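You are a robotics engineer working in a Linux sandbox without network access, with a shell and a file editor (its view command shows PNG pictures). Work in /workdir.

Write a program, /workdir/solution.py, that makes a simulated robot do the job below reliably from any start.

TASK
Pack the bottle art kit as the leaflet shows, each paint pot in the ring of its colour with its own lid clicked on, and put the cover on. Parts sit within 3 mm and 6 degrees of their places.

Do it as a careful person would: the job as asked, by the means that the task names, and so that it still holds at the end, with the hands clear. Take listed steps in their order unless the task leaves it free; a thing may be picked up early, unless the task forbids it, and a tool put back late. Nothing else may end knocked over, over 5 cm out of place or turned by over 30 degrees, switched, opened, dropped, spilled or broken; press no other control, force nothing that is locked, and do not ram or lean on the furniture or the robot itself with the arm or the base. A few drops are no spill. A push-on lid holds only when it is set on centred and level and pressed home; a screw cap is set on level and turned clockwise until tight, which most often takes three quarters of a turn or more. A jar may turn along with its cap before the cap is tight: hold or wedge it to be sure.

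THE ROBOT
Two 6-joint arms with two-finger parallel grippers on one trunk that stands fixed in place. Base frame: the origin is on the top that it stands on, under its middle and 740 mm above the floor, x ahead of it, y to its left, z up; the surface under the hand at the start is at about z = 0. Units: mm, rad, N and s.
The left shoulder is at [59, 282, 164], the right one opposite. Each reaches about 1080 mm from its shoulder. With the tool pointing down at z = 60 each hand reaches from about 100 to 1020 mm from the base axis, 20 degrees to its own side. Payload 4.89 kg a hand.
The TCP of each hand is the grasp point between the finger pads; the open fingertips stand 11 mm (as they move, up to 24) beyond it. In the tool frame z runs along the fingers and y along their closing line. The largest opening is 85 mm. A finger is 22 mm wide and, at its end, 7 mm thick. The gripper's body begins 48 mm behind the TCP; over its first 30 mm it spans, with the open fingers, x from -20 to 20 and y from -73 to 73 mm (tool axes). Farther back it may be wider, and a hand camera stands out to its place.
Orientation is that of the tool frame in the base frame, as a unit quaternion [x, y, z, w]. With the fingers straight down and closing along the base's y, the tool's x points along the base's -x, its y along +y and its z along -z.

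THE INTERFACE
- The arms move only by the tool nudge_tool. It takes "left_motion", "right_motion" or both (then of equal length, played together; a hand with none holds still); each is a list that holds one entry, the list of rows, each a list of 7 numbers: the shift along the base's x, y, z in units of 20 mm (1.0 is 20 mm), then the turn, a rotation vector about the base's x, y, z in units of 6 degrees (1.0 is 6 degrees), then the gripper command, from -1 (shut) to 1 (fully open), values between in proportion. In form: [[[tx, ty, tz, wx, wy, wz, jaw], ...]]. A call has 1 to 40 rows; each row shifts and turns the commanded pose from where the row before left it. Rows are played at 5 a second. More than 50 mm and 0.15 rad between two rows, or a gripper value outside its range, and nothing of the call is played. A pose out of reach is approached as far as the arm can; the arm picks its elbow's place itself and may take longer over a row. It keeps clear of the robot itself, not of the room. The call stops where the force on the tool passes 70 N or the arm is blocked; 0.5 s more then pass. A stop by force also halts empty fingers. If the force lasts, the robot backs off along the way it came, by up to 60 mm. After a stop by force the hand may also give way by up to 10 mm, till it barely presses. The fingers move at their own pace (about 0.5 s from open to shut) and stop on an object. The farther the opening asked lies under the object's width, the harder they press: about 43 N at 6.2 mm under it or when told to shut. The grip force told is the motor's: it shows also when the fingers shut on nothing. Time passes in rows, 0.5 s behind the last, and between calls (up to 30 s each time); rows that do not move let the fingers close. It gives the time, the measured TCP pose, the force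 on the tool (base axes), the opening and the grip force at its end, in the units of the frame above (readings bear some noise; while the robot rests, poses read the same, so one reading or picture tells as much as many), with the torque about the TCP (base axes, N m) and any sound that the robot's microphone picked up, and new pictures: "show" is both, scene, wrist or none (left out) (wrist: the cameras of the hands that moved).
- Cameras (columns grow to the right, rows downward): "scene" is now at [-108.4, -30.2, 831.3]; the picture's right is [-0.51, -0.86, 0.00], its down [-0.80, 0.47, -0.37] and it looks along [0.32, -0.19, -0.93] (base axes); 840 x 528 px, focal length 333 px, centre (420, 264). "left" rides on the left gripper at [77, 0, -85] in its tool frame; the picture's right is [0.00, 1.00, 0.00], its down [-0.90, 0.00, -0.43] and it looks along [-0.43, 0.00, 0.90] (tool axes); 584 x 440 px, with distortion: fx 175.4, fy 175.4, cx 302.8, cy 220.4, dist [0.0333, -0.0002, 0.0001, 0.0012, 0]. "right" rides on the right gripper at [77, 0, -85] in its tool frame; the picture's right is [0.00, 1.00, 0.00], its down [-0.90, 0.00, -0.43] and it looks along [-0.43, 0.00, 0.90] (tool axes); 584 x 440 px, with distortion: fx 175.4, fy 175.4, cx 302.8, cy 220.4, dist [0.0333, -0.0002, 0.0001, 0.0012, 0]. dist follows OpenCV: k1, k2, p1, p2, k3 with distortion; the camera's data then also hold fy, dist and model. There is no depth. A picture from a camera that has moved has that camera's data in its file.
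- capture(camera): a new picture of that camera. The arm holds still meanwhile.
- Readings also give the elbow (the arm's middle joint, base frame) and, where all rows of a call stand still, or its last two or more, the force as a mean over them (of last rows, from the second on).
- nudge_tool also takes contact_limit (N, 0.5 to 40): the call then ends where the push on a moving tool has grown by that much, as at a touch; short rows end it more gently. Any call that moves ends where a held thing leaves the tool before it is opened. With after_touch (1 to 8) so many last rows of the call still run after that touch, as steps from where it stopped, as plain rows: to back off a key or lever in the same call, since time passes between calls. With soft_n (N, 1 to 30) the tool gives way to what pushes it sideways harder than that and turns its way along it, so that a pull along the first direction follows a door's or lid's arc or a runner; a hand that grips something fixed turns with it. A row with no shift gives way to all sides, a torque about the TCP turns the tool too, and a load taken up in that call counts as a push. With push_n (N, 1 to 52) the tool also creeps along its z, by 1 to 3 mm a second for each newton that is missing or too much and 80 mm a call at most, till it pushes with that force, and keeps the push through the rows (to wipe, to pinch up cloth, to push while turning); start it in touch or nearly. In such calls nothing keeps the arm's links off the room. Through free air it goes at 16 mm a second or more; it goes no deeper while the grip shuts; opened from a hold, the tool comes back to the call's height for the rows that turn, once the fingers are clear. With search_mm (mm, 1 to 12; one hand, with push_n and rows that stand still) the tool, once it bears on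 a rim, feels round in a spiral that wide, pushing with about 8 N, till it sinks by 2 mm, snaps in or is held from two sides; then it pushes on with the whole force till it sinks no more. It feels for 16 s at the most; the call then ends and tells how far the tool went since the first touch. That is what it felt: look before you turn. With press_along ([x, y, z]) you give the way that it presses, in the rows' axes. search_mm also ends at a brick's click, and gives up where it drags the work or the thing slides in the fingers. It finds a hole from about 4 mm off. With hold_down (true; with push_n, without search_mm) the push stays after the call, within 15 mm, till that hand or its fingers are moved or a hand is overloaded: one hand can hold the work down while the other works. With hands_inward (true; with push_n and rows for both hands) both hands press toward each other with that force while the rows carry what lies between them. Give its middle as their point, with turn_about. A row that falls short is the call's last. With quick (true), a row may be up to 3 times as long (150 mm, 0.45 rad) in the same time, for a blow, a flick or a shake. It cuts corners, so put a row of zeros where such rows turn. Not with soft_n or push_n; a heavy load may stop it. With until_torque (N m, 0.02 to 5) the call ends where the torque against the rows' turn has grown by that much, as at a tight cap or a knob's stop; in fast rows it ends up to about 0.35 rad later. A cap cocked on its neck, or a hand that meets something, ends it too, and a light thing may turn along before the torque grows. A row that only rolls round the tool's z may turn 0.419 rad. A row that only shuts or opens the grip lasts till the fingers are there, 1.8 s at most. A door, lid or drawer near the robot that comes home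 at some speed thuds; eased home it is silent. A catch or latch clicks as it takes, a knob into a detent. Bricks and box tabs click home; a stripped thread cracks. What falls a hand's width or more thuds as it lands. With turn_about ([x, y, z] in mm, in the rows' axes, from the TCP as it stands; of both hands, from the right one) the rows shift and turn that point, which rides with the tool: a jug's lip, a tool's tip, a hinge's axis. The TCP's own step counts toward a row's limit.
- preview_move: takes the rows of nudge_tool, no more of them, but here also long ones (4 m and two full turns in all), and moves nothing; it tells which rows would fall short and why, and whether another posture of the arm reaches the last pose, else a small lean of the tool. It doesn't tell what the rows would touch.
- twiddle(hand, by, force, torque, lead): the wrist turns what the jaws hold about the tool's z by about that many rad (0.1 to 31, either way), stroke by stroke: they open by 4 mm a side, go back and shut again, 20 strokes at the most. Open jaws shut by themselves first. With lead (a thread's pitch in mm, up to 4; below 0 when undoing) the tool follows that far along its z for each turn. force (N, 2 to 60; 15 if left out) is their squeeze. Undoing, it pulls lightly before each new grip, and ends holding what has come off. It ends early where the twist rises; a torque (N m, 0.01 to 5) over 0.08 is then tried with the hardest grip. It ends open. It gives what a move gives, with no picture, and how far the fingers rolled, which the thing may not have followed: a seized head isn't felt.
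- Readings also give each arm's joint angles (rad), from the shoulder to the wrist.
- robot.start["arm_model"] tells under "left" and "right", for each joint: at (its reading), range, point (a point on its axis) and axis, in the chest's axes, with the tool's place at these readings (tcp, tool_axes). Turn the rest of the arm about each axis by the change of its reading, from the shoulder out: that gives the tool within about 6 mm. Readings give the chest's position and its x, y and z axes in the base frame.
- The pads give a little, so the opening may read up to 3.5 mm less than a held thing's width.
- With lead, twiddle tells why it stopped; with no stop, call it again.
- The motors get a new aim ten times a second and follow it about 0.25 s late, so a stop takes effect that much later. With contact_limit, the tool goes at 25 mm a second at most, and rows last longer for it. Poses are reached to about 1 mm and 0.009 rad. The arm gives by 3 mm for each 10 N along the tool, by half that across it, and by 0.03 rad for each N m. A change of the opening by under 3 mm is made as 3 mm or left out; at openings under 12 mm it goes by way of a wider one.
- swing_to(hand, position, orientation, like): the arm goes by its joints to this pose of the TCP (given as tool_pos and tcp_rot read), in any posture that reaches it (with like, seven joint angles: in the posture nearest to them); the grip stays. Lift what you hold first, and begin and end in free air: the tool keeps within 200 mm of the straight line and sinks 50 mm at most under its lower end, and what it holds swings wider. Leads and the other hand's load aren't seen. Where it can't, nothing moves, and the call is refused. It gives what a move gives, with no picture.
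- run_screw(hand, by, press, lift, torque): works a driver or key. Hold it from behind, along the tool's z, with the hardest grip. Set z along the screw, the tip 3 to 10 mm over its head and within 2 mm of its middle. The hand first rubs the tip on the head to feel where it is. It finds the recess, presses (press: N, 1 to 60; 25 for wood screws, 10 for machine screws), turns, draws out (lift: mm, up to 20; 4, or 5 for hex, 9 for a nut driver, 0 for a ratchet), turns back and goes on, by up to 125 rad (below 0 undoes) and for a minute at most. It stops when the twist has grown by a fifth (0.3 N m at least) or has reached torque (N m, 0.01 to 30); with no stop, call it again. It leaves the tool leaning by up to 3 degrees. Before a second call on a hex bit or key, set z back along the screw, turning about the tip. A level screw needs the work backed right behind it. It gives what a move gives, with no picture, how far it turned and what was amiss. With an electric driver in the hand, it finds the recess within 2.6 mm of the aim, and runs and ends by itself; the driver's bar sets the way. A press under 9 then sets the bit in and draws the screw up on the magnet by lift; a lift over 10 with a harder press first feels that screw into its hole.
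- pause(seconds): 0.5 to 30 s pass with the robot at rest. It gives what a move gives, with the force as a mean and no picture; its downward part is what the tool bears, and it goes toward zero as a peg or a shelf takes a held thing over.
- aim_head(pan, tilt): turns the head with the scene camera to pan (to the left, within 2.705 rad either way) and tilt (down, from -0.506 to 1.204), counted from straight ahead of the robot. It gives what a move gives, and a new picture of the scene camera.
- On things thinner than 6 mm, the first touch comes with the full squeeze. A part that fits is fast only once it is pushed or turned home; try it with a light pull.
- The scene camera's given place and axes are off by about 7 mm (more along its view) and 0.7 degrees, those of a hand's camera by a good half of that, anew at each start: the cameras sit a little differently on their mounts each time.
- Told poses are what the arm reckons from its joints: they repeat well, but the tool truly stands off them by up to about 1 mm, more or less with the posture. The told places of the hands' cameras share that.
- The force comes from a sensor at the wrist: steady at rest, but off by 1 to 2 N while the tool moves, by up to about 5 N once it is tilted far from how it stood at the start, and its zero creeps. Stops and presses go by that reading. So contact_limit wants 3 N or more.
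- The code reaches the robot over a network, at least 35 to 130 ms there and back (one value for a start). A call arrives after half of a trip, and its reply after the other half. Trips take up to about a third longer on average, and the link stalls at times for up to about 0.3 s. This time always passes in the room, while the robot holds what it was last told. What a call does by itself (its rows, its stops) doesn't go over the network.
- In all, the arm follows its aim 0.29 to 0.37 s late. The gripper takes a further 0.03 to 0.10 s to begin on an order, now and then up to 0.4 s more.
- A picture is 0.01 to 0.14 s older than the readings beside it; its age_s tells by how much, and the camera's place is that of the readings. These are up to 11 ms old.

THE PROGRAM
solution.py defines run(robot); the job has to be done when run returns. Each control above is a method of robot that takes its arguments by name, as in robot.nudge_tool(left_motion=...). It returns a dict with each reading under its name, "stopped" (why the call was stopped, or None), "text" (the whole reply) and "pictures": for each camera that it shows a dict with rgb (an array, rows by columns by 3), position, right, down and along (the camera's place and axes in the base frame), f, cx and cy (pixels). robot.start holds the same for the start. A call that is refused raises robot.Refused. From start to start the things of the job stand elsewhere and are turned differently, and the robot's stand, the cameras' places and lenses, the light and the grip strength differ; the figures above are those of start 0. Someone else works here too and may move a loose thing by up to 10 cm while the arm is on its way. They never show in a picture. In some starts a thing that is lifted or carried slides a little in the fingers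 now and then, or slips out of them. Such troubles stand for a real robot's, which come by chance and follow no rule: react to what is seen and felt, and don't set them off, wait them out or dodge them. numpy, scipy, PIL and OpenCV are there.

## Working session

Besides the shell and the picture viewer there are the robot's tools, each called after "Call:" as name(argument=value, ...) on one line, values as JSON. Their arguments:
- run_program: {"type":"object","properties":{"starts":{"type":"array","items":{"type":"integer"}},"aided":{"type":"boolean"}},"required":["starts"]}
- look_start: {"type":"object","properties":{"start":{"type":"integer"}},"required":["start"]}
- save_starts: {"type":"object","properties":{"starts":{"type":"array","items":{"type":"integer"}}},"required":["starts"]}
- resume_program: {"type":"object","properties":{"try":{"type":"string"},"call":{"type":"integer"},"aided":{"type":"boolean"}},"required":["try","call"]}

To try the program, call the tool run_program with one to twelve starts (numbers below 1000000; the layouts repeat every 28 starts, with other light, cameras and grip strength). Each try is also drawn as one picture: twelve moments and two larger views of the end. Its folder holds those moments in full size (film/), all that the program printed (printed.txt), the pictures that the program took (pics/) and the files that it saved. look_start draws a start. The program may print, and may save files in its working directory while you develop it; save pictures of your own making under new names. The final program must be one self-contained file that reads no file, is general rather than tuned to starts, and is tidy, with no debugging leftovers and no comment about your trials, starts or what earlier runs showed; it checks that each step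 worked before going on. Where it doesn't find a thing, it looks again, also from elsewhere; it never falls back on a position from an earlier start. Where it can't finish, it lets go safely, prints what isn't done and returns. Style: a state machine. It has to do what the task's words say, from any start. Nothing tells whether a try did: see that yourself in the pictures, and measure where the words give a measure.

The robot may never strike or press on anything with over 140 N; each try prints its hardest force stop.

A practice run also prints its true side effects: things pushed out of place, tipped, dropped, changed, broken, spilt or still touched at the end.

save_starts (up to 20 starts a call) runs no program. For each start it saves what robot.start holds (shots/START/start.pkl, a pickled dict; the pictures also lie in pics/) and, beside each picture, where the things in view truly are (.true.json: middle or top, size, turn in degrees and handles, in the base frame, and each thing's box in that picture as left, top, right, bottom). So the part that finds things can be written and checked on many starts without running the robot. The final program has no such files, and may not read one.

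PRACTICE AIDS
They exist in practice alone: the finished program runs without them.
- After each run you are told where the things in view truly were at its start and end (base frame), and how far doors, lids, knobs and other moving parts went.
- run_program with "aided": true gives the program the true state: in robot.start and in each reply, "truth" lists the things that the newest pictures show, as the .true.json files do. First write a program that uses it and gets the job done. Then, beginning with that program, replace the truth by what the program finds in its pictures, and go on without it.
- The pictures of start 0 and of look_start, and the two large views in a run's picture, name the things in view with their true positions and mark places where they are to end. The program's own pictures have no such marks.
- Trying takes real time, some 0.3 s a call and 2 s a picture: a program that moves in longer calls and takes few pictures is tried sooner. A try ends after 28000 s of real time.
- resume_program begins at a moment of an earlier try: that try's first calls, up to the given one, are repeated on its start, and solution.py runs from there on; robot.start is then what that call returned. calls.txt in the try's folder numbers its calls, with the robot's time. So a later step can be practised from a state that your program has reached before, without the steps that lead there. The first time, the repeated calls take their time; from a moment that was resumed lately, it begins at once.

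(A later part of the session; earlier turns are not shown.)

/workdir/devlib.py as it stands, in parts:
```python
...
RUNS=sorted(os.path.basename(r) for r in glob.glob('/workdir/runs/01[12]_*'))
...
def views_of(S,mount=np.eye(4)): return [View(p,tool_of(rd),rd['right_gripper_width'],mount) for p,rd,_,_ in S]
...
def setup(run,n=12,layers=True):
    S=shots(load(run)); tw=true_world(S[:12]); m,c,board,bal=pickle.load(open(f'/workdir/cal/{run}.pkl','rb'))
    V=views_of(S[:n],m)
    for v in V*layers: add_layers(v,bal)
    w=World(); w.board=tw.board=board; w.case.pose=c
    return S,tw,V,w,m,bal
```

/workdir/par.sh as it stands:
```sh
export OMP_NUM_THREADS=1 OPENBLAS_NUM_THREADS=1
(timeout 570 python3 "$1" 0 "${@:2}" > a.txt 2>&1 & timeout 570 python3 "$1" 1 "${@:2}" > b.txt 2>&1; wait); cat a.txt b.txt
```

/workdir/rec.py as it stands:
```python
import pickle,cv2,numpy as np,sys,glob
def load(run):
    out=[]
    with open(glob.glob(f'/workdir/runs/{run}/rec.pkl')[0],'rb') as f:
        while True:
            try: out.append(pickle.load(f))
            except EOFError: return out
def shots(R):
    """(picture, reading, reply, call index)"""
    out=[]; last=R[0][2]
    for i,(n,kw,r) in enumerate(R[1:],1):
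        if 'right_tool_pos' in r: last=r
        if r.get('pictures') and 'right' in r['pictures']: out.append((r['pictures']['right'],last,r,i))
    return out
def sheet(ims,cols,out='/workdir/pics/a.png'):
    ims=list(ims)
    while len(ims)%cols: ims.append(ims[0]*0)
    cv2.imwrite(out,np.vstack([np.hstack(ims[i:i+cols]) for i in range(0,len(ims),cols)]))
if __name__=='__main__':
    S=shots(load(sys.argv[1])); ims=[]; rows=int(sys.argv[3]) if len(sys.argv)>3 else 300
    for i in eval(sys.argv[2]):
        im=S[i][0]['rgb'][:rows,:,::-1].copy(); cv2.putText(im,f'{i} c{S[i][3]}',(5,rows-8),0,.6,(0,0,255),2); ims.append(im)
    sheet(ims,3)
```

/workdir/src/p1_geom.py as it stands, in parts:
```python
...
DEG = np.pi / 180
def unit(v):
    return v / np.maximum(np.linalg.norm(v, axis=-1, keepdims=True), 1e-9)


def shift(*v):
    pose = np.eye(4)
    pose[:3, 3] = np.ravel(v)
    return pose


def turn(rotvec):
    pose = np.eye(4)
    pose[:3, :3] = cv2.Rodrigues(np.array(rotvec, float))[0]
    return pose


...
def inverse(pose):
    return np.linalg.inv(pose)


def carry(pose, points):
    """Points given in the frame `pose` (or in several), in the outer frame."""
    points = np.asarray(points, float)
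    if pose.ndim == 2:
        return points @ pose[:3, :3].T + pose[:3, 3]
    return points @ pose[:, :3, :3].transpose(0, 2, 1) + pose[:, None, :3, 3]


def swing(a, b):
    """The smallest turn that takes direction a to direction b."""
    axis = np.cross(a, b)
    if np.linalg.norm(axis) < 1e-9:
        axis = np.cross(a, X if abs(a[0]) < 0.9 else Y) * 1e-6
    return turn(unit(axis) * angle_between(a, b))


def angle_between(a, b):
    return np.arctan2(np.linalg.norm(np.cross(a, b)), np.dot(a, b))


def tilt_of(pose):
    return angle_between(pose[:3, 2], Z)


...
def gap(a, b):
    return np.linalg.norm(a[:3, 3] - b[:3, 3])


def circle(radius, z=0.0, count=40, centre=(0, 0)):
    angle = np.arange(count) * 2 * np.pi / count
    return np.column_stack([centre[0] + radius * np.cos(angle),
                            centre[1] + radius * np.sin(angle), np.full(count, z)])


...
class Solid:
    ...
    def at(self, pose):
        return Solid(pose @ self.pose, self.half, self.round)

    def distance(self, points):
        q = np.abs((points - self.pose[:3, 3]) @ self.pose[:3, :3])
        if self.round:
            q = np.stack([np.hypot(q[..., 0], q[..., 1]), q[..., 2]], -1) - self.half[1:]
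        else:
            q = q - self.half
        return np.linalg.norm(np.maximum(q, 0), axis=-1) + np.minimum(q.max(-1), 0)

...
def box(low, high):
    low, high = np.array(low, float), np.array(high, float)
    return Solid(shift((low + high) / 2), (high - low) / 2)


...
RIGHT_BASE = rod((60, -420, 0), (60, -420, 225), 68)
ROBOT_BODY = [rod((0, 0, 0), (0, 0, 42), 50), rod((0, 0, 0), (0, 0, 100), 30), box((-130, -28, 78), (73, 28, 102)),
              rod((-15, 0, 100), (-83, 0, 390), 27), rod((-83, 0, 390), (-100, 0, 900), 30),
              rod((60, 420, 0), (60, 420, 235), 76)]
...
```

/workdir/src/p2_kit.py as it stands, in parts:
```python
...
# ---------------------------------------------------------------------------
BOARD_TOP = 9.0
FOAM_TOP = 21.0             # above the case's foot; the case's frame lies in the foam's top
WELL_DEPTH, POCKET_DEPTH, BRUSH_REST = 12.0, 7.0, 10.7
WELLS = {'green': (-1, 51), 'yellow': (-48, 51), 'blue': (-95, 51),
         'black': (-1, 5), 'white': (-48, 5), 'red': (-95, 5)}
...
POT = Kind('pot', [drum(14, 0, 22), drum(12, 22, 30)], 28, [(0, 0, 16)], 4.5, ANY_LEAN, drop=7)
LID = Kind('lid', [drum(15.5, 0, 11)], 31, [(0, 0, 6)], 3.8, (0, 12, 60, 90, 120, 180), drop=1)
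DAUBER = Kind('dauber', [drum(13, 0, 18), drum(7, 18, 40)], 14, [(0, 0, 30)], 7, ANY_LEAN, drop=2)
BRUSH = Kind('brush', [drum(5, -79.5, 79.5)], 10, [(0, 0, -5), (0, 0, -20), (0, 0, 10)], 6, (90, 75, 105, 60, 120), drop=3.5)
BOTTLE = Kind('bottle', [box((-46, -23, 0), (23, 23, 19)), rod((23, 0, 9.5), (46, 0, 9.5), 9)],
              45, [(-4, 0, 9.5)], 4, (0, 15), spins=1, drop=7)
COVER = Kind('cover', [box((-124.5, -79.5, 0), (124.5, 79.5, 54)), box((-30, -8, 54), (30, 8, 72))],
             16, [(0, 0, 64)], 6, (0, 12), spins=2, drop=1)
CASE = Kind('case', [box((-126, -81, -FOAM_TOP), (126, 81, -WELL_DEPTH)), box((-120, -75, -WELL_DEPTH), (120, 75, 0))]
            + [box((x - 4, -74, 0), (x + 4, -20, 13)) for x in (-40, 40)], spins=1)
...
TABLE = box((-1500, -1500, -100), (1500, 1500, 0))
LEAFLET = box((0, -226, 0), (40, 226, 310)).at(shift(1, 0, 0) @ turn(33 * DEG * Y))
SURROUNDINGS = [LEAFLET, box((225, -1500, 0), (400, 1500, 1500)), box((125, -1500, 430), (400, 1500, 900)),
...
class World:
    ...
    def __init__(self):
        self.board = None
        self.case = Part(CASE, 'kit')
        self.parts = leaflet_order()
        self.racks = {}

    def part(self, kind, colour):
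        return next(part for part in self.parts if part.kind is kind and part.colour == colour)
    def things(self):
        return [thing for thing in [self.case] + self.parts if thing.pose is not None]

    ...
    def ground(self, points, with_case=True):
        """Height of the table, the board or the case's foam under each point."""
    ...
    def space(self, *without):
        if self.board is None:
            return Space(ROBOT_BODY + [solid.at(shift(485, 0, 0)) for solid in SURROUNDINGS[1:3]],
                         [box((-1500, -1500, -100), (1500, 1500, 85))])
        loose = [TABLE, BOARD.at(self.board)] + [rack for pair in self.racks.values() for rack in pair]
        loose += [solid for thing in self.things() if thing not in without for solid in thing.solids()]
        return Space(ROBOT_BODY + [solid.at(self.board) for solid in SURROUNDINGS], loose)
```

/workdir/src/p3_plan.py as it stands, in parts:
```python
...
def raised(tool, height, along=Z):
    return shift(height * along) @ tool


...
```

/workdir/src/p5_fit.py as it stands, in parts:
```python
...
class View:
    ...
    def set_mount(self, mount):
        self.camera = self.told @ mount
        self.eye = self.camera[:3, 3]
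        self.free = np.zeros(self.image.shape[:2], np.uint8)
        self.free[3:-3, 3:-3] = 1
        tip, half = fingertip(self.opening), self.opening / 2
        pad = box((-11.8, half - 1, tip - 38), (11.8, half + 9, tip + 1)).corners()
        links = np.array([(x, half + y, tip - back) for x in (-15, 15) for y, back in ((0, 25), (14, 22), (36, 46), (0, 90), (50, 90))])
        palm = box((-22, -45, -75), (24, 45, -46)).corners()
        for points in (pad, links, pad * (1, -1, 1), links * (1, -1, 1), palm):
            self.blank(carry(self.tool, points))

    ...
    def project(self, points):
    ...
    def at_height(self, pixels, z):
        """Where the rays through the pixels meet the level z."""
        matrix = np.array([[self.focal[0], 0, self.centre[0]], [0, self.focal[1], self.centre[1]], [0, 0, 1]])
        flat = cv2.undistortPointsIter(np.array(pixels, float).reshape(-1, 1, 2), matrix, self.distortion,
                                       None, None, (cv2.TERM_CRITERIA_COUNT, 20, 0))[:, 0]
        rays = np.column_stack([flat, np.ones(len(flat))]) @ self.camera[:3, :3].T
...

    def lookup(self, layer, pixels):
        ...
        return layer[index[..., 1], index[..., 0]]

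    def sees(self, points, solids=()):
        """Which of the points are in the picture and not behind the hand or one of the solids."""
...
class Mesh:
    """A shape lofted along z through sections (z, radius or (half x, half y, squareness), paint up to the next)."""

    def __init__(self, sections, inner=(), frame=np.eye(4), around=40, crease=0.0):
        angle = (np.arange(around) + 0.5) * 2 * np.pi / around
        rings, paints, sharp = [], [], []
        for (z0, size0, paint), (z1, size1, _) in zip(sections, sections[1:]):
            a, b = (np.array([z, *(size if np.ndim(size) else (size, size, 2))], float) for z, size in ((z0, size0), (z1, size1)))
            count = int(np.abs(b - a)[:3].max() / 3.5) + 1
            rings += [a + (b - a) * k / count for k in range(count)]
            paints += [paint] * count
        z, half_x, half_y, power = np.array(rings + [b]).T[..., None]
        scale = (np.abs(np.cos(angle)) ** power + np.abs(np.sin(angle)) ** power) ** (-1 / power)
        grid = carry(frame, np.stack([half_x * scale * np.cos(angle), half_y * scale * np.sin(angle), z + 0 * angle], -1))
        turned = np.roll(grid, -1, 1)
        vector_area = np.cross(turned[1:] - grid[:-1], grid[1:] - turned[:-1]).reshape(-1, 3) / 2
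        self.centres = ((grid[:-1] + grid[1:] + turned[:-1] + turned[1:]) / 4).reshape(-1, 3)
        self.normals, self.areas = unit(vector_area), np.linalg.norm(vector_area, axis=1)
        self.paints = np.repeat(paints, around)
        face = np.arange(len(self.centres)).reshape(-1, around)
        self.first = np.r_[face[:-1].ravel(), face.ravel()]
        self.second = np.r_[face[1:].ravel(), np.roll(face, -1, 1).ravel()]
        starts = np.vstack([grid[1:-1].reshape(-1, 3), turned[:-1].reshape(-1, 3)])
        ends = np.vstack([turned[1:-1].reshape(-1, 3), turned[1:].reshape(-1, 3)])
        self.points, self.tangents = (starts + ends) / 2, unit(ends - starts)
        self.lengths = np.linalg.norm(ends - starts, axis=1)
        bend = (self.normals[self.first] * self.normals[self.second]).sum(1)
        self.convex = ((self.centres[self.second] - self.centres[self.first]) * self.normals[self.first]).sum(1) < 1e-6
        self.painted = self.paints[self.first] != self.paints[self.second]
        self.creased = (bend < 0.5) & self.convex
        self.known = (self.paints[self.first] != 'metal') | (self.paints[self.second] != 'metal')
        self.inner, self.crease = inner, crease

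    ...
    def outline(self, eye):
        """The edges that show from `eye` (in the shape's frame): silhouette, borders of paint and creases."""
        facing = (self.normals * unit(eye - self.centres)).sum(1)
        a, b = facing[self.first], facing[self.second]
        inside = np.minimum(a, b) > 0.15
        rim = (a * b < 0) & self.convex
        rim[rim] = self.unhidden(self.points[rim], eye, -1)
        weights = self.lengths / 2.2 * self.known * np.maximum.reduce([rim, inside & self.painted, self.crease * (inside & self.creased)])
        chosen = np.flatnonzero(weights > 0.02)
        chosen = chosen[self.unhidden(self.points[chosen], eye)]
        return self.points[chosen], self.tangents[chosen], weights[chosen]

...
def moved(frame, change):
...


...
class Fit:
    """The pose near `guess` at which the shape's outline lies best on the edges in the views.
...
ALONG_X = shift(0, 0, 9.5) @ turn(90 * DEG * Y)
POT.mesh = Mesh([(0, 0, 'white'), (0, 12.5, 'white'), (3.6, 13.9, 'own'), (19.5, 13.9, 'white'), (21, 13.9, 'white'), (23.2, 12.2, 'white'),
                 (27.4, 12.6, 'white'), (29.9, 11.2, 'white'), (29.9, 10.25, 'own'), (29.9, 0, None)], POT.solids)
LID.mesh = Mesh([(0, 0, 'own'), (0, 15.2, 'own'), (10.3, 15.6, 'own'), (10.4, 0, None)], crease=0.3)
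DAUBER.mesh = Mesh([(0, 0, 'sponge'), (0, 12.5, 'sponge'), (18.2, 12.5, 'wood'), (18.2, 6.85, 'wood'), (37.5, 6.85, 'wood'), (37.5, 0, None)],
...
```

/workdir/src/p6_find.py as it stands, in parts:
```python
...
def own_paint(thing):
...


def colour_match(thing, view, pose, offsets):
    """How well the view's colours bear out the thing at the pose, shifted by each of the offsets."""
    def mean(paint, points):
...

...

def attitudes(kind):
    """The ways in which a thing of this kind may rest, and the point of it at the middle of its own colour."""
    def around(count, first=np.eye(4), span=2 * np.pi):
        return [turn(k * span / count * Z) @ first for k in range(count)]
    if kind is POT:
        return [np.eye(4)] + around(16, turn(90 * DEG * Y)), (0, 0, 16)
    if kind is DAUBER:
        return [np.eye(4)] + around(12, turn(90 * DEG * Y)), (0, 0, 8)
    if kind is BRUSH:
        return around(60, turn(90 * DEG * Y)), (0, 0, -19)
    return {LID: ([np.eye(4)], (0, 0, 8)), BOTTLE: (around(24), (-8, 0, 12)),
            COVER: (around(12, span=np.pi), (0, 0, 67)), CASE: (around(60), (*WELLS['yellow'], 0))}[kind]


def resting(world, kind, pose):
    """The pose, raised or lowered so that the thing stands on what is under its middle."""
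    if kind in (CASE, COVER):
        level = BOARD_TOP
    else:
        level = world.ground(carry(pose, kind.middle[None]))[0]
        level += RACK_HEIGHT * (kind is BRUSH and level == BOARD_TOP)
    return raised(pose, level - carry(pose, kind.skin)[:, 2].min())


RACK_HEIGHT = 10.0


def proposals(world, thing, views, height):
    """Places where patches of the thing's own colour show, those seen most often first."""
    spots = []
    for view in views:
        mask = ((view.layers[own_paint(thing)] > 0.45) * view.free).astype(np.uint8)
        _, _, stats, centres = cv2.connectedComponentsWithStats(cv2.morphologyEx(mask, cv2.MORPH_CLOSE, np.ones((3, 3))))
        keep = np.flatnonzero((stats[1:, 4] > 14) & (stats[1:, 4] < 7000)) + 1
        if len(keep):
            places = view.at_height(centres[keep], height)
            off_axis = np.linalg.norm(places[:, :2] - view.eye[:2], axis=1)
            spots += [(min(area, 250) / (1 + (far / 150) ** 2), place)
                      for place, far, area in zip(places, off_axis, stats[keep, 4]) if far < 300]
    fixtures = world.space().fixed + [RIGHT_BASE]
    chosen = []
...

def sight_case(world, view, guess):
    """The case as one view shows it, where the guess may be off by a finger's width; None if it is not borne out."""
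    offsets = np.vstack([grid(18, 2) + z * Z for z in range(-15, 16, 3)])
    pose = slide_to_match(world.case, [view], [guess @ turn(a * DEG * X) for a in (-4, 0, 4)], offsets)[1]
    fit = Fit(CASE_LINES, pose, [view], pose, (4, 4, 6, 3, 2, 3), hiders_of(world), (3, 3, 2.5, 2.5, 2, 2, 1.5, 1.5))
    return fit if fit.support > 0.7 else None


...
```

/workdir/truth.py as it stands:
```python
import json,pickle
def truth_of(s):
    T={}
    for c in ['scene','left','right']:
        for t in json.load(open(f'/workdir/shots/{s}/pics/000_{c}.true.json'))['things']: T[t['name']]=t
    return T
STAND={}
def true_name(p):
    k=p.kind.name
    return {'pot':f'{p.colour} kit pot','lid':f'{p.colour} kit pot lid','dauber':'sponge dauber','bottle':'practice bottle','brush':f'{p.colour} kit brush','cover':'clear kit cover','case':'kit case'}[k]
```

View /workdir/pics/a.png

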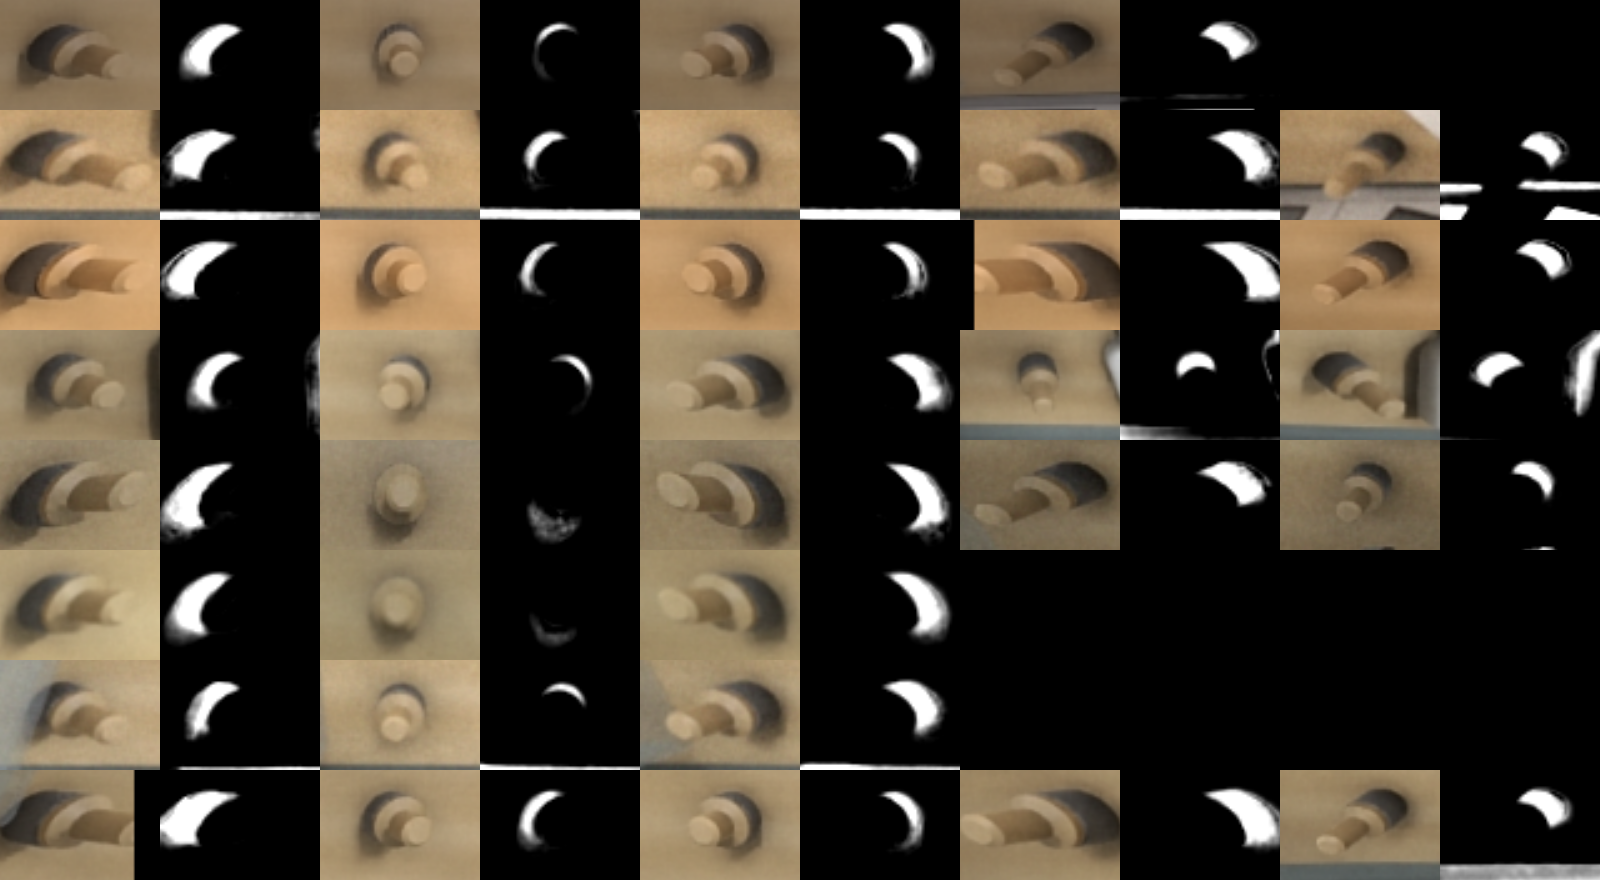

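```bash
cd /workdir; python3 - <<'E'
s=open('src/p6_find.py').read()
a=s.index('def attitudes'); b=s.index('def sight_case')
s=s[:a]+'''def attitudes(kind):
    """The ways in which a thing of this kind may rest, and the point of it at the middle of its own colour."""
    def around(count, tilt=0, span=2 * np.pi):
        return [turn(k * span / count * Z) @ turn(tilt * DEG * Y) for k in range(count)]
    return {POT: (around(1) + around(16, 90), (0, 0, 16)), LID: (around(1) + around(4, 28), (0, 0, 8)),
            DAUBER: (around(1) + around(12, 100), (0, 0, 8)), BRUSH: (around(60, 90), (0, 0, -19)),
            BOTTLE: (around(24), (-8, 0, 12)), COVER: (around(12, span=np.pi), (0, 0, 67)),
            CASE: (around(60), (*WELLS['yellow'], 0))}[kind]


def resting(world, kind, pose):
    """The pose, raised or lowered so that the thing stands on what is under its middle."""
    if kind in (CASE, COVER):
        level = BOARD_TOP
    else:
        level = world.ground(carry(pose, kind.middle[None]))[0]
        level += RACK_HEIGHT * (kind is BRUSH and level == BOARD_TOP)
        if kind is LID and tilt_of(pose) > 0.2:
            level = 0.0
    return raised(pose, level - carry(pose, kind.skin)[:, 2].min())


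def hiders_of(world, *without):
    """What may stand between the camera and a thing. Of the cover and the case, only what stands up and is opaque."""
    return [solid for thing in world.things() if thing not in without
            for solid in thing.solids()[{CASE: 2, COVER: 1}.get(thing.kind, 0):]]


def best_views(world, thing, views, place, count=4):
    """The views that show the place best."""
    solids = ROBOT_BODY + [RIGHT_BASE, LEAFLET.at(world.board)] + world.part(COVER, 'clear').solids()[:thing.kind is not COVER]
    around = circle(10, 0, 6) + place
    rated = []
    for view in views:
        steepness = unit(view.eye - place)[2]
        if steepness > 0.55 and view.sees(around).all():
            ray = np.linspace(place + 12 * unit(view.eye - place), view.eye, 24)
            if min(solid.distance(ray).min() for solid in solids) > 0:
                rated.append((steepness / np.linalg.norm(view.eye - place), view))
    return [view for _, view in sorted(rated, key=lambda item: -item[0])[:count]]


def proposals(world, thing, views):
    """Free places where patches of the thing's own colour show, the likeliest first."""
    paint, height = own_paint(thing), {CASE: 30, COVER: 76, BRUSH: 24}.get(thing.kind, 20)
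    spots, nearby = [np.zeros((0, 3))], []
    for view in views:
        mask = ((view.layers[paint] > 0.45) * view.free).astype(np.uint8)
        nearby.append(cv2.dilate(view.layers[paint], np.ones((11, 11))))
        _, _, stats, centres = cv2.connectedComponentsWithStats(cv2.morphologyEx(mask, cv2.MORPH_CLOSE, np.ones((3, 3))))
        keep = np.flatnonzero((stats[1:, 4] > 14) & (stats[1:, 4] < 12000)) + 1
        if len(keep):
            places = view.at_height(centres[keep[np.argsort(-stats[keep, 4])]], height)
            spots.append(places[np.linalg.norm(places[:, :2] - view.eye[:2], axis=1) < 300])
    spots = np.vstack(spots)
    taken = [(solid, -8) for solid in world.space().fixed + [RIGHT_BASE]]
    taken += [(solid, -1) for other in world.things() if other not in (thing, world.case) for solid in other.solids()]
    spots = spots[np.all([solid.distance(spots) > limit for solid, limit in taken] + [spots[:, 0] > -120], 0)]
    weights = np.array([view.sees(spots) * unit(view.eye - spots)[:, 2] ** 3 for view in views])
    votes = np.array([view.lookup(layer, view.project(spots)) for view, layer in zip(views, nearby)])
    chosen = []
    for place in spots[np.argsort(-(votes * weights).sum(0) / (weights.sum(0) + 0.1))]:
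        if all(np.linalg.norm(place - other) > 12 for other in chosen):
            chosen.append(place)
    return chosen[:100]


def grid(half, step):
    steps = np.arange(-half, half + 0.01, step)
    return np.array([(x, y, 0.0) for x in steps for y in steps])


def slide_to_match(thing, views, poses, offsets):
    """The best of the poses and offsets by colour, as (score, pose)."""
    scores = np.array([np.mean([colour_match(thing, view, pose, offsets) for view in views], 0) for pose in poses])
    i, j = np.unravel_index(scores.argmax(), scores.shape)
    return scores[i, j], shift(offsets[j]) @ poses[i]


def turned_about_middle(kind, pose, angles):
    middle = shift(carry(pose, kind.middle))
    return [moved(middle, np.r_[0, 0, 0, 0, 0, angle * DEG]) @ pose for angle in angles]


def candidates(world, thing, views):
    """Poses at which the views' colours may show the thing, as (score, pose, views), best first."""
    kind = thing.kind
    turns, anchor = attitudes(kind)
    found = []
    for place in proposals(world, thing, views):
        shown = best_views(world, thing, views, place)
        if shown:
            poses = [resting(world, kind, shift(place) @ attitude @ shift(-np.array(anchor))) for attitude in turns]
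            score, pose = slide_to_match(thing, shown[:3], poses, grid(12, 3))
            if score > 0.12:
                step = 360 / len(turns) / 3
                angles = (0,) if kind.round and tilt_of(pose) < 0.6 else (-step, 0, step)
                shown = best_views(world, thing, views, carry(pose, anchor)) or shown
                poses = turned_about_middle(kind, resting(world, kind, pose), angles)
                found.append((*slide_to_match(thing, shown, poses, grid(3, 1.5)), shown))
    distinct = []
    for score, pose, shown in sorted(found, key=lambda item: -item[0]):
        if all(gap(pose, other) > 5 for _, other, _ in distinct):
            distinct.append((score, pose, shown))
    return distinct


def fit_resting(world, part, pose, views, slack=3.0):
    """Fits a part that lies about; it counts as standing flat unless the edges tell otherwise."""
    kind, hiders = part.kind, hiders_of(world, part)
    frame = shift(carry(pose, kind.middle))
    lean = {LID: 15, COVER: 2, BRUSH: 2, BOTTLE: 4}.get(kind, 6)
    fit = Fit(kind.mesh, pose, views, frame, (slack, slack, 3, lean, lean, 6), hiders, (4, 3, 3, 2, 2, 1.5, 1.5))
    if kind in (POT, LID, DAUBER, BOTTLE) and tilt_of(fit.pose) < 18 * DEG:
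        frame = shift(carry(fit.pose, kind.middle))
        level = resting(world, kind, frame @ swing(fit.pose[:3, 2], Z) @ inverse(frame) @ fit.pose)
        flat = Fit(kind.mesh, level, views, frame, (slack, slack, 0.4, 0.01, 0.01, 6 * (not kind.round) + 0.01), hiders)
        if flat.support > fit.support - 0.08:
            return flat
    return fit


def collides(world, part, pose):
    """Whether the part, at this pose, would reach into another thing."""
    core = carry(pose, part.kind.middle + 0.6 * (part.kind.skin - part.kind.middle))
    return any(solid.distance(core).min() < 0 for thing in world.things() if thing is not part
               for solid in thing.solids()[:2 if thing.kind is CASE else None])


def identify(world, parts, views):
    """Gives those of the parts that the views show their poses; the big ones first, as they rule places out."""
    for kinds in ((COVER,), (BOTTLE, BRUSH), (POT, LID), (DAUBER,)):
        offers = []
        for part in (part for part in parts if part.kind in kinds):
            part.pose = None
            for _, pose, shown in candidates(world, part, views)[:7]:
                fit = fit_resting(world, part, pose, shown)
                colour = slide_to_match(part, shown, [fit.pose], grid(0, 1))[0]
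                offers.append((colour, fit.support, part, fit.pose))
        world.offers += offers  #DBG
        for colour, support, part, pose in sorted(offers, key=lambda offer: -offer[0] - 1.5 * offer[1]):
            if part.pose is None and colour > 0.2 and support > 0.5 and not collides(world, part, pose):
                part.pose = pose


'''+s[b:]
s=s.replace("RACK_HEIGHT = 10.0\n","")
open('src/p6_find.py','w').write(s)
s=open('src/p2_kit.py').read()
s=s.replace("BOARD_TOP = 9.0\n","BOARD_TOP = 9.0\nRACK_HEIGHT = 10.0          # of a brush in its rack above the board\n")
s=s.replace("        self.racks = {}\n","        self.racks = {}\n        self.offers = []  #DBG\n")
open('src/p2_kit.py','w').write(s)
E
cat > t8.py <<'E'
from devlib import *
import time,sys
for run in (RUNS[int(sys.argv[1])::2] if len(sys.argv)<3 else sys.argv[2:]):
    S,tw,V,w,m,bal=setup(run); t0=time.time(); out=[]
    identify(w,w.parts,V)
    for p,t in zip(w.parts,tw.parts):
        ref=t if t.pose is not None else p
        if ref.pose is None: out.append(f'{p}: NONE'); continue
        O=sorted([(c+1.5*s,c,s,np.linalg.norm(carry(P,p.kind.middle)-ref.middle()),collides(w,p,P)) for c,s,q,P in w.offers if q is p],reverse=True)
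        good=[x for x in O if x[3]<9]; bad=[x for x in O if x[3]>=9 and not x[4]]
        f=lambda x: f'({x[0][1]:.2f},{x[0][2]:.2f})' if x else '-'
        err=np.linalg.norm(p.middle()-ref.middle()) if p.pose is not None else 999
        ang=angle_between(p.pose[:3,2 if p.kind.round else 0],ref.pose[:3,2 if p.kind.round else 0])/DEG if p.pose is not None else 0
        if p.kind is COVER: ang=min(ang,180-ang)
        if err>2.5 or ang>4 or not good or good[0][1]<.35 or good[0][2]<.65 or (bad and bad[0][0]>good[0][0]-.35): out.append(f'{p} e{err:.1f} a{ang:.0f} t{tilt_of(ref.pose)/DEG:.0f} {f(good)}/{f(bad)}')
    print(run[9:],round(time.time()-t0),'; '.join(out),flush=True)
E
bash par.sh t8.py
```

```text
0 35 
19 36 
10 42 
13 38 white pot e999.0 a0 t0 (0.56,0.38)/(0.55,0.39)
18 38 white pot e1.2 a171 t90 (0.79,0.61)/(0.49,0.52)
23 34 white pot e0.6 a0 t0 (0.43,0.58)/(0.37,0.47); white lid e0.9 a0 t0 (0.82,0.82)/(0.75,0.66); purple brush e2.9 a1 t90 (0.87,0.90)/-; orange brush e2.3 a0 t90 (0.83,0.82)/(0.70,0.69)
4 36 white pot e1.2 a0 t0 (0.60,0.62)/(0.40,0.53); white lid e0.3 a0 t0 (0.84,0.69)/(0.69,0.67); purple brush e2.5 a1 t90 (0.85,0.97)/-; orange brush e2.6 a0 t90 (0.87,0.94)/(0.70,0.79)
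6 31 green lid e0.8 a36 t0 (0.94,0.84)/-; white pot e1.2 a0 t0 (0.56,0.60)/(0.43,0.45)
1 35 white pot e788.6 a87 t0 (0.56,0.66)/(0.76,0.56)
8 36 white pot e0.9 a0 t0 (0.63,0.59)/(0.57,0.33); red pot e999.0 a0 t0 -/(0.26,0.39)
11 39 white pot e0.7 a0 t0 (0.61,0.59)/(0.41,0.50)
14 38 
22 33 red lid e1.4 a34 t0 (0.94,0.73)/(0.09,0.61); purple brush e2.7 a1 t90 (0.87,0.93)/(0.26,0.48); orange brush e2.8 a0 t90 (0.82,0.90)/(0.69,0.80)
25 36 yellow pot e999.0 a0 t0 -/(0.10,0.33); blue lid e1.1 a32 t0 (0.88,0.73)/(0.36,0.40)
5 40 white pot e1.5 a92 t0 (0.46,0.56)/(0.51,0.49); purple brush e2.5 a1 t90 (0.92,0.94)/(0.30,0.72)
7 34 white pot e1.7 a0 t0 (0.47,0.65)/(0.40,0.47); white bottle e25.4 a180 t0 -/(0.66,0.56)
```

```bash
cd /workdir; cat > t12.py <<'E'
from devlib import *
import sys
ims=[]
for run,kind,col in eval(sys.argv[1]):
    S,tw,V,w,m,bal=setup(run); t=tw.part(kind,col); row=[]; print(t.middle())
    vs=sorted(V,key=lambda x:-unit(x.eye-t.middle())[2])[:4]
    for v in vs:
        c=np.round(v.project(t.middle())).astype(int); f=lambda im:cv2.warpAffine(im,np.array([[2,0,-(c[0]-50)*2.],[0,2,-(c[1]-50)*2.]]),(200,200))
        row+=[f(v.image[:,:,::-1].copy()),f(np.dstack([v.layers[own_paint(t)]*255]*2+[v.free*100]))]
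    ims+=row; print([V.index(v) for v in vs],[V.index(v) for v in best_views(tw,t,V,t.middle())])
sheet([i.astype(np.uint8) for i in ims],8)
E
python3 t12.py "[('011_start8',POT,'red'),('012_start25',POT,'yellow'),('012_start13',POT,'white'),('012_start5',POT,'white'),('012_start7',BOTTLE,'white')]"
```

```text
[  1. 179.  15.]
[6, 7, 8, 5] []
[ -8. 112.  15.]
[7, 6, 8, 10] []
[210. 339.  24.]
[5, 6, 4, 8] [5, 6, 8, 7]
[ 44. 275.  15.]
[6, 5, 7, 8] [6, 7]
[511. 208.  19.]
[3, 4, 5, 8] [3, 4, 5, 8]
```

View /workdir/pics/a.png

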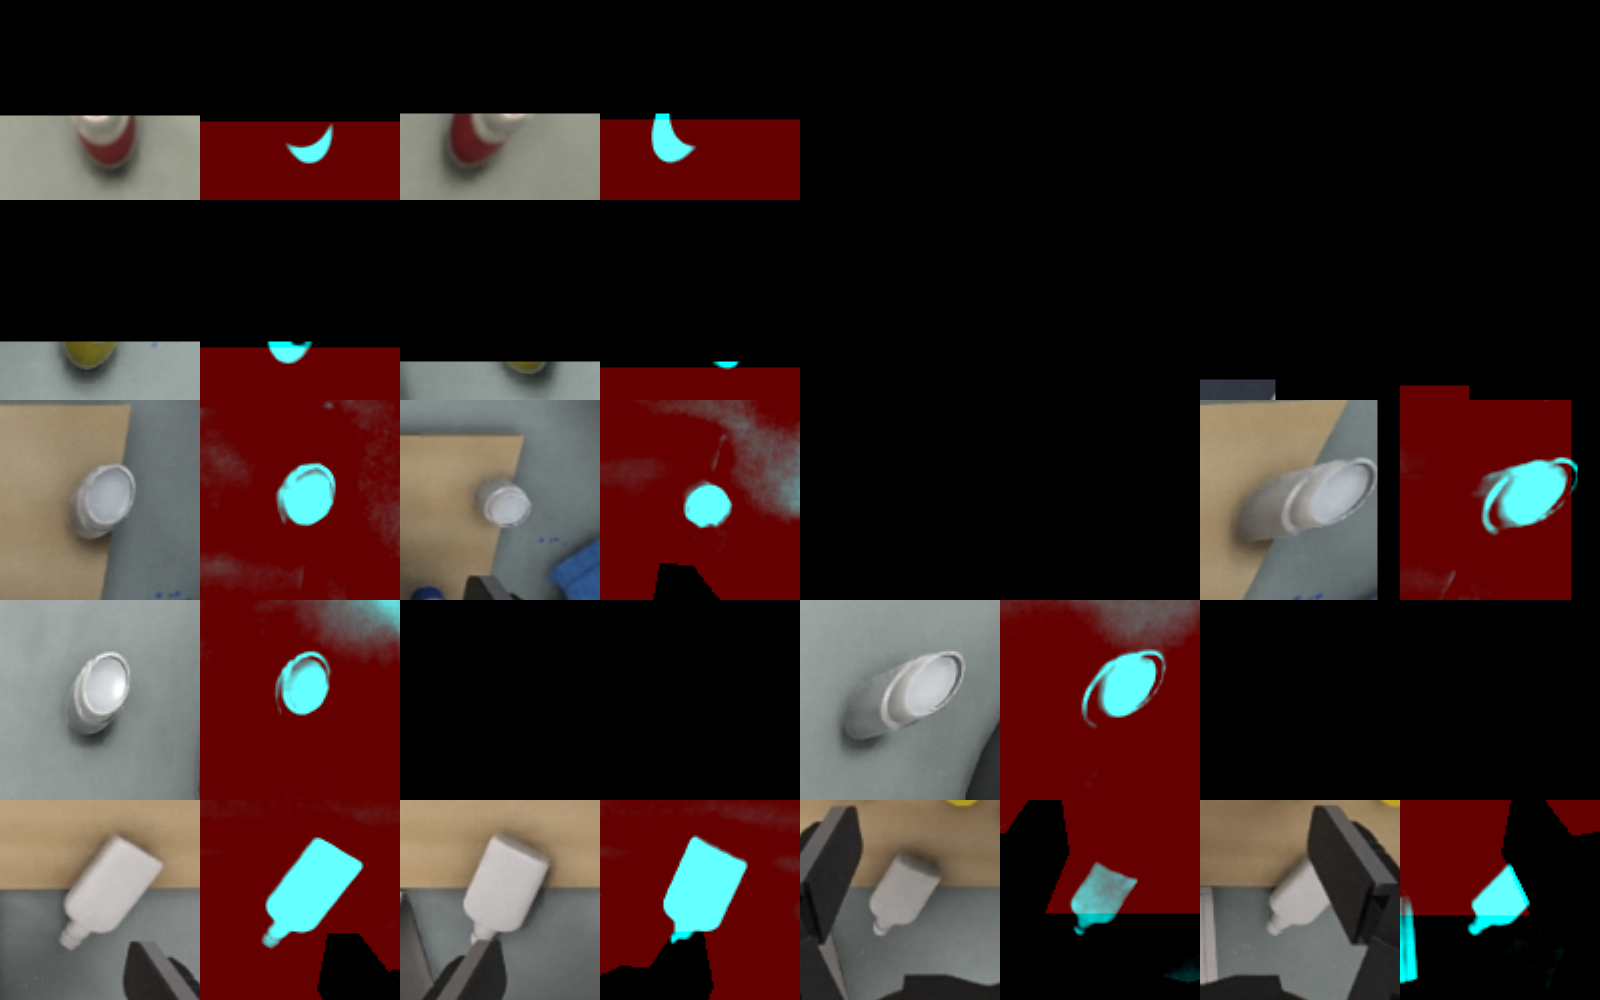

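```bash
cd /workdir; cat > t13.py <<'E'
from devlib import *
ims=[]
for run,i in [('012_start13',3),('012_start13',20),('012_start13',25),('012_start4',3),('012_start4',22),('012_start5',30)]:
    S,tw,V,w,m,bal=setup(run,12,False); v=views_of(S[i:i+1],m)[0]; im=(v.image[:,:,::-1]*1.5).clip(0,255).astype(np.uint8).copy()
    cv2.drawContours(im,cv2.findContours(v.free,cv2.RETR_LIST,cv2.CHAIN_APPROX_NONE)[0],-1,(0,0,255),1); ims.append(im)
sheet(ims,3)
E
python3 t13.py; python3 - <<'E'
from truth import *
import numpy as np
A={}
for s in range(28):
    for k,t in truth_of(s).items(): A.setdefault('lid' if 'lid' in k else 'pot' if 'pot' in k else k,[]).append(t['centre'][:2]+[t['yaw']])
for k,a in A.items(): print(k,np.min(a,0),np.max(a,0))
E
```

```text
kit case [ 127. -211. -180.] [262.  22. 180.]
pot [  -8. -107. -178.] [341. 327. 178.]
practice bottle [ 341. -175. -171.] [511. 235. 178.]
sponge dauber [ 324. -355. -180.] [478. -75. 178.]
orange kit brush [ 204. -448.  -91.] [ 222. -248.  -90.]
purple kit brush [ 254. -448.  -91.] [ 273. -248.  -90.]
clear kit cover [ 370. -533. -172.] [ 494. -316.  178.]
lid [ 346. -161. -175.] [525. 352. 180.]
```

View /workdir/pics/a.png

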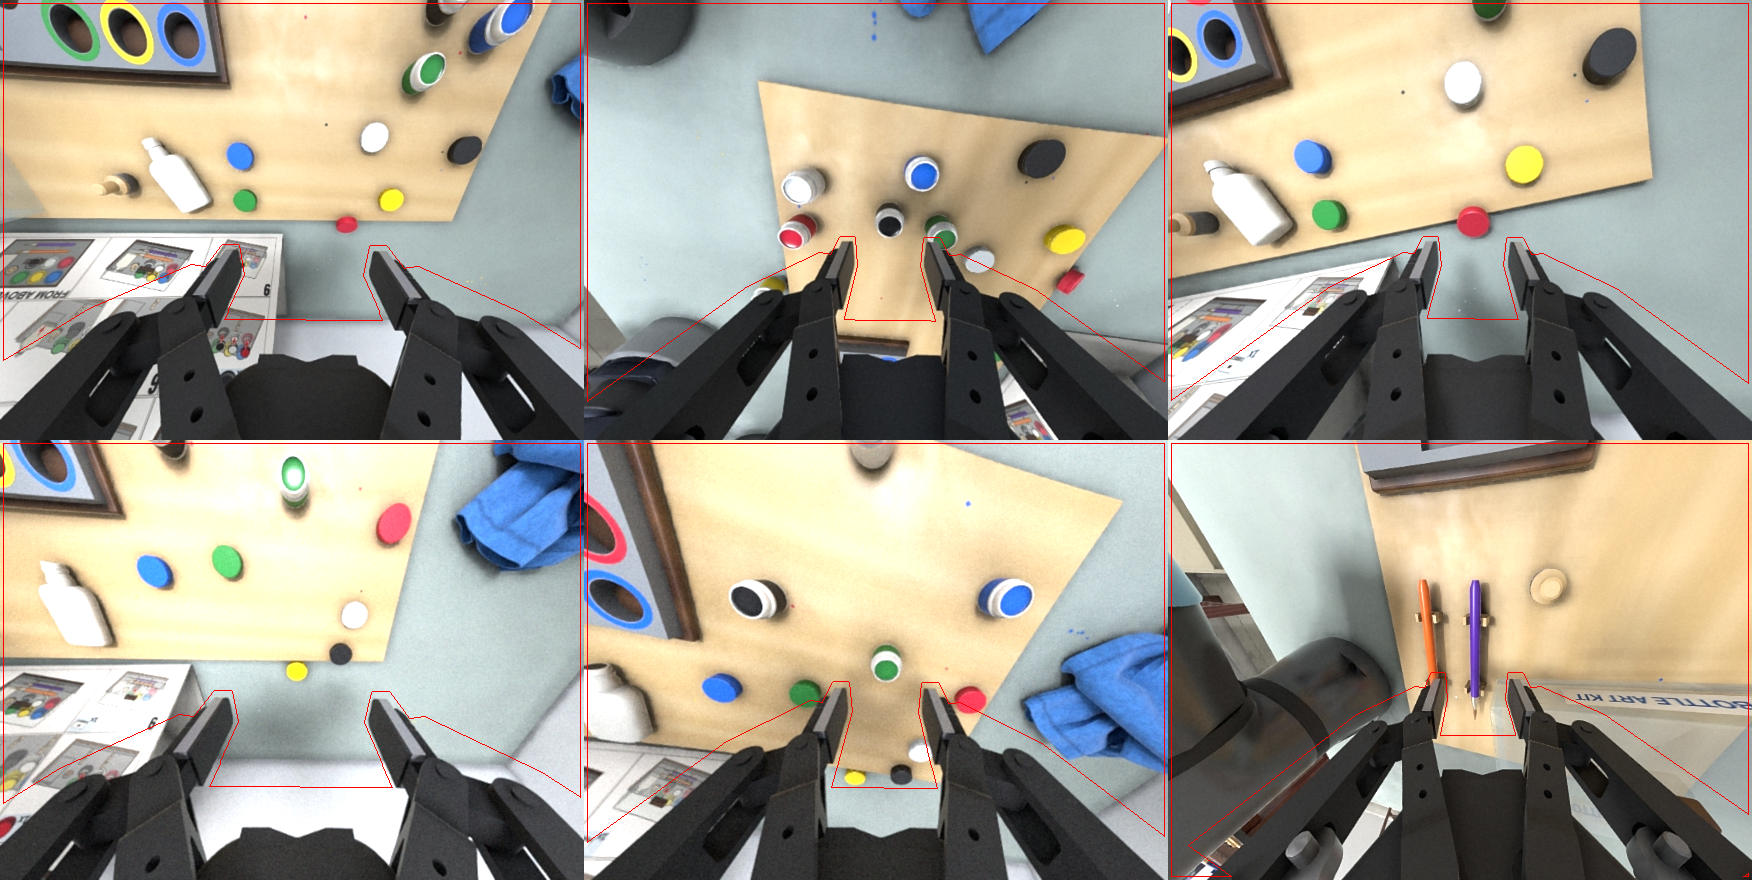

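```bash
cd /workdir; python3 - <<'E'
s=open('src/p5_fit.py').read()
s=s.replace("palm = box((-22, -45, -75), (24, 45, -46))","palm = box((-22, -45, -75), (24, 45, -58))")
s=s.replace("""        self.painted = self.paints[self.first] != self.paints[self.second]
""","""        self.painted = (self.paints[self.first] != self.paints[self.second]) * borders
""")
s=s.replace("around=40, crease=0.0):","around=40, crease=0.0, borders=1.0):")
s=s.replace("np.maximum.reduce([rim, inside & self.painted,","np.maximum.reduce([rim, inside * self.painted,")
s=s.replace("""POT.mesh = Mesh([(0, 0, 'white'), (0, 12.5, 'white'), (3.6, 13.9, 'own'), (19.5, 13.9, 'white'), (21, 13.9, 'white'), (23.2, 12.2, 'white'),
                 (27.4, 12.6, 'white'), (29.9, 11.2, 'white'), (29.9, 10.25, 'own'), (29.9, 0, None)], POT.solids)
""","""POT_SECTIONS = [(0, 0, 'white'), (0, 12.5, 'white'), (3.6, 13.9, 'own'), (19.5, 13.9, 'white'), (21, 13.9, 'white'), (23.2, 12.2, 'white'),
                (27.4, 12.6, 'white'), (29.9, 11.2, 'white'), (29.9, 10.25, 'own'), (29.9, 0, None)]
POT.mesh = Mesh(POT_SECTIONS, POT.solids)
WHITE_POT_MESH = Mesh(POT_SECTIONS, POT.solids, borders=0.0)
""")
s+='''

def mesh_of(part):
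    return WHITE_POT_MESH if (part.kind, part.colour) == (POT, 'white') else part.kind.mesh
'''
open('src/p5_fit.py','w').write(s)
s=open('src/p6_find.py').read()
s=s.replace("""    fit = Fit(kind.mesh, pose, views, frame, (slack, slack, 3, lean, lean, 6), hiders, (4, 3, 3, 2, 2, 1.5, 1.5))
    if kind in (POT, LID, DAUBER, BOTTLE) and tilt_of(fit.pose) < 18 * DEG:
""","""    fit = Fit(mesh_of(part), pose, views, frame, (slack, slack, 3, lean, lean, 6), hiders, (4, 3, 3, 2, 2, 1.5, 1.5))
    if kind in (POT, LID, DAUBER, BOTTLE) and tilt_of(fit.pose) < 50 * DEG:
""")
s=s.replace("flat = Fit(kind.mesh, level","flat = Fit(mesh_of(part), level")
s=s.replace("""    spots = spots[np.all([solid.distance(spots) > limit for solid, limit in taken] + [spots[:, 0] > -120], 0)]
""","""    spots = spots[np.all([solid.distance(spots) > limit for solid, limit in taken] + [WORK_AREA.at(world.board).distance(spots) < 0], 0)]
""")
s=s.replace("""    distinct = []
    for score, pose, shown in sorted(found, key=lambda item: -item[0]):
        if all(gap(pose, other) > 5 for _, other, _ in distinct):
            distinct.append((score, pose, shown))
    return distinct
""","""    distinct = []
    for score, pose, shown in sorted(found, key=lambda item: -item[0]):
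        if all(np.abs(pose - other)[:3, :3].max() > 0.4 or gap(pose, other) > 5 for _, other, _ in distinct):
            distinct.append((score, pose, shown))
    return distinct
""")
s=s.replace("""            score, pose = slide_to_match(thing, shown[:3], poses, grid(12, 3))
            if score > 0.12:
                step = 360 / len(turns) / 3
                angles = (0,) if kind.round and tilt_of(pose) < 0.6 else (-step, 0, step)
                shown = best_views(world, thing, views, carry(pose, anchor)) or shown
                poses = turned_about_middle(kind, resting(world, kind, pose), angles)
                found.append((*slide_to_match(thing, shown, poses, grid(3, 1.5)), shown))
""","""            matches = [slide_to_match(thing, shown[:3], [pose], grid(12, 3)) for pose in poses]
            for score, pose in sorted(matches, key=lambda match: -match[0])[:1 + 3 * (kind in (POT, BOTTLE))] + matches[:1]:
                if score > 0.12:
                    step = 360 / len(turns) / 3
                    angles = (0,) if kind.round and tilt_of(pose) < 0.6 else (-step, 0, step)
                    showing = best_views(world, thing, views, carry(pose, anchor)) or shown
                    nearby = turned_about_middle(kind, resting(world, kind, pose), angles)
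                    found.append((*slide_to_match(thing, showing, nearby, grid(3, 1.5)), showing))
""")
s=s.replace("candidates(world, part, views)[:7]","candidates(world, part, views)[:24 if part.colour == 'white' else 8]")
open('src/p6_find.py','w').write(s)
s=open('src/p2_kit.py').read()
s=s.replace("LEAFLET = box(","WORK_AREA = box((-640, -540, -10), (130, 540, 150))\nLEAFLET = box(")
open('src/p2_kit.py','w').write(s)
E
bash par.sh t8.py
```

```text
0 49 
19 45 
10 41 clear cover e2.0 a4 t3 (0.90,0.94)/(0.20,0.45)
13 40 
18 41 white pot e0.4 a6 t90 (0.81,0.92)/(0.33,0.61)
23 34 white pot e0.1 a0 t0 (0.44,0.68)/(0.37,0.57); white lid e0.9 a0 t0 (0.83,0.82)/(0.75,0.66); purple brush e2.9 a1 t90 (0.87,0.90)/-; orange brush e2.3 a0 t90 (0.83,0.82)/(0.70,0.69)
4 38 white pot e0.8 a0 t0 (0.61,0.71)/(0.39,0.63); white lid e0.3 a0 t0 (0.84,0.69)/(0.69,0.67); purple brush e2.5 a1 t90 (0.85,0.97)/-; orange brush e2.6 a0 t90 (0.87,0.94)/(0.70,0.79)
6 35 
1 50 white pot e0.7 a0 t0 (0.59,0.76)/(0.58,0.64)
8 42 red pot e999.0 a0 t0 -/(0.14,0.27)
11 40 
14 39 
22 36 purple brush e2.7 a1 t90 (0.87,0.93)/(0.26,0.48); orange brush e2.8 a0 t90 (0.82,0.90)/(0.69,0.80)
25 36 yellow pot e999.0 a0 t0 -/(0.16,0.34)
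5 40 purple brush e2.5 a1 t90 (0.92,0.94)/(0.30,0.53)
7 38 
```

```bash
cd /workdir; cat t_plan.py
```

```text
for f in ['p1_geom','p2_kit','p3_plan']: exec(open(f'src/{f}.py').read())
from truth import *
import time,sys
def world_of(s):
    T=truth_of(s); w=World()
    b=T['purple kit brush']['centre']
    w.board=shift(b[0]+235.5,b[1]+266,0)
    for p in [w.case]+w.parts:
        t=T.get(true_name(p))
        if t is None:
            if p.kind is BRUSH: t=dict(T['purple kit brush']); t['centre']=[b[0]-50,b[1],24]
            else: continue
        c=np.array(t['centre']); R=turn(t['yaw']*DEG*Z)
        if p.kind is BRUSH: R=turn(-90*DEG*Z)@turn(90*DEG*Y); w.racks[p.colour]=[box((c[0]-14,c[1]+dy-4,9),(c[0]+14,c[1]+dy+4,28)) for dy in (-35,45)]
        elif p.kind is BOTTLE: R=turn((t['yaw']+90)*DEG*Z)
        elif t['tilt']: R=turn((1 if p.kind is LID else -1)*t['tilt']*DEG*Y)@(R if not p.kind.round else np.eye(4))
        p.pose=shift(c)@R@shift(-p.kind.middle)
    return w
if __name__=='__main__':
  for s in eval(sys.argv[1]):
    t0=time.time(); w=world_of(s); tool=shift(350,-100,150)@DOWN; out=[]
    for p in w.parts:
        if p.pose is None:
            p.pose=w.case.pose@p.place; p.packed=True; continue
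        picks=plan_picks(w,p,tool); ok=False; seen=set()
        for k in picks:
            held=inverse(k.grasp)
            key=tuple(np.round(held[:3,2:4].ravel(),1))
            if key in seen: continue
            seen.add(key)
            pl=plan_places(w,p,held,p.place,w.case.pose)
            if pl:
                r1=plan_route(w.space(),tool,raised(k.tool,LOOK_HEIGHT,k.along),k.opening)
                r2=plan_route(w.space(p),raised(k.tool,30,k.along),raised(pl[0][1],ABOVE_PLACE,w.case.pose[:3,2]),p.kind.width,carry(held,p.kind.skin))
                if r1 is None or r2 is None or k.cost+pl[0][0]>7: out.append(f"{p.colour[:3]}{p.kind.name[0]} l{hand_lean(k.tool[None])[0]:.0f}/{hand_lean(pl[0][1][None])[0]:.0f} o{k.opening-p.kind.width} c{k.cost:.0f}/{pl[0][0]:.0f}"+(' R1' if r1 is None else '')+(' R2' if r2 is None else ''))
                tool=raised(pl[0][1],50); ok=True; break
        if not ok: out.append(f'{p}: FAIL {len(picks)}')
        p.pose=w.case.pose@p.place; p.packed=True
    print(s,f'{time.time()-t0:.0f}s',' | '.join(out),flush=True)
```

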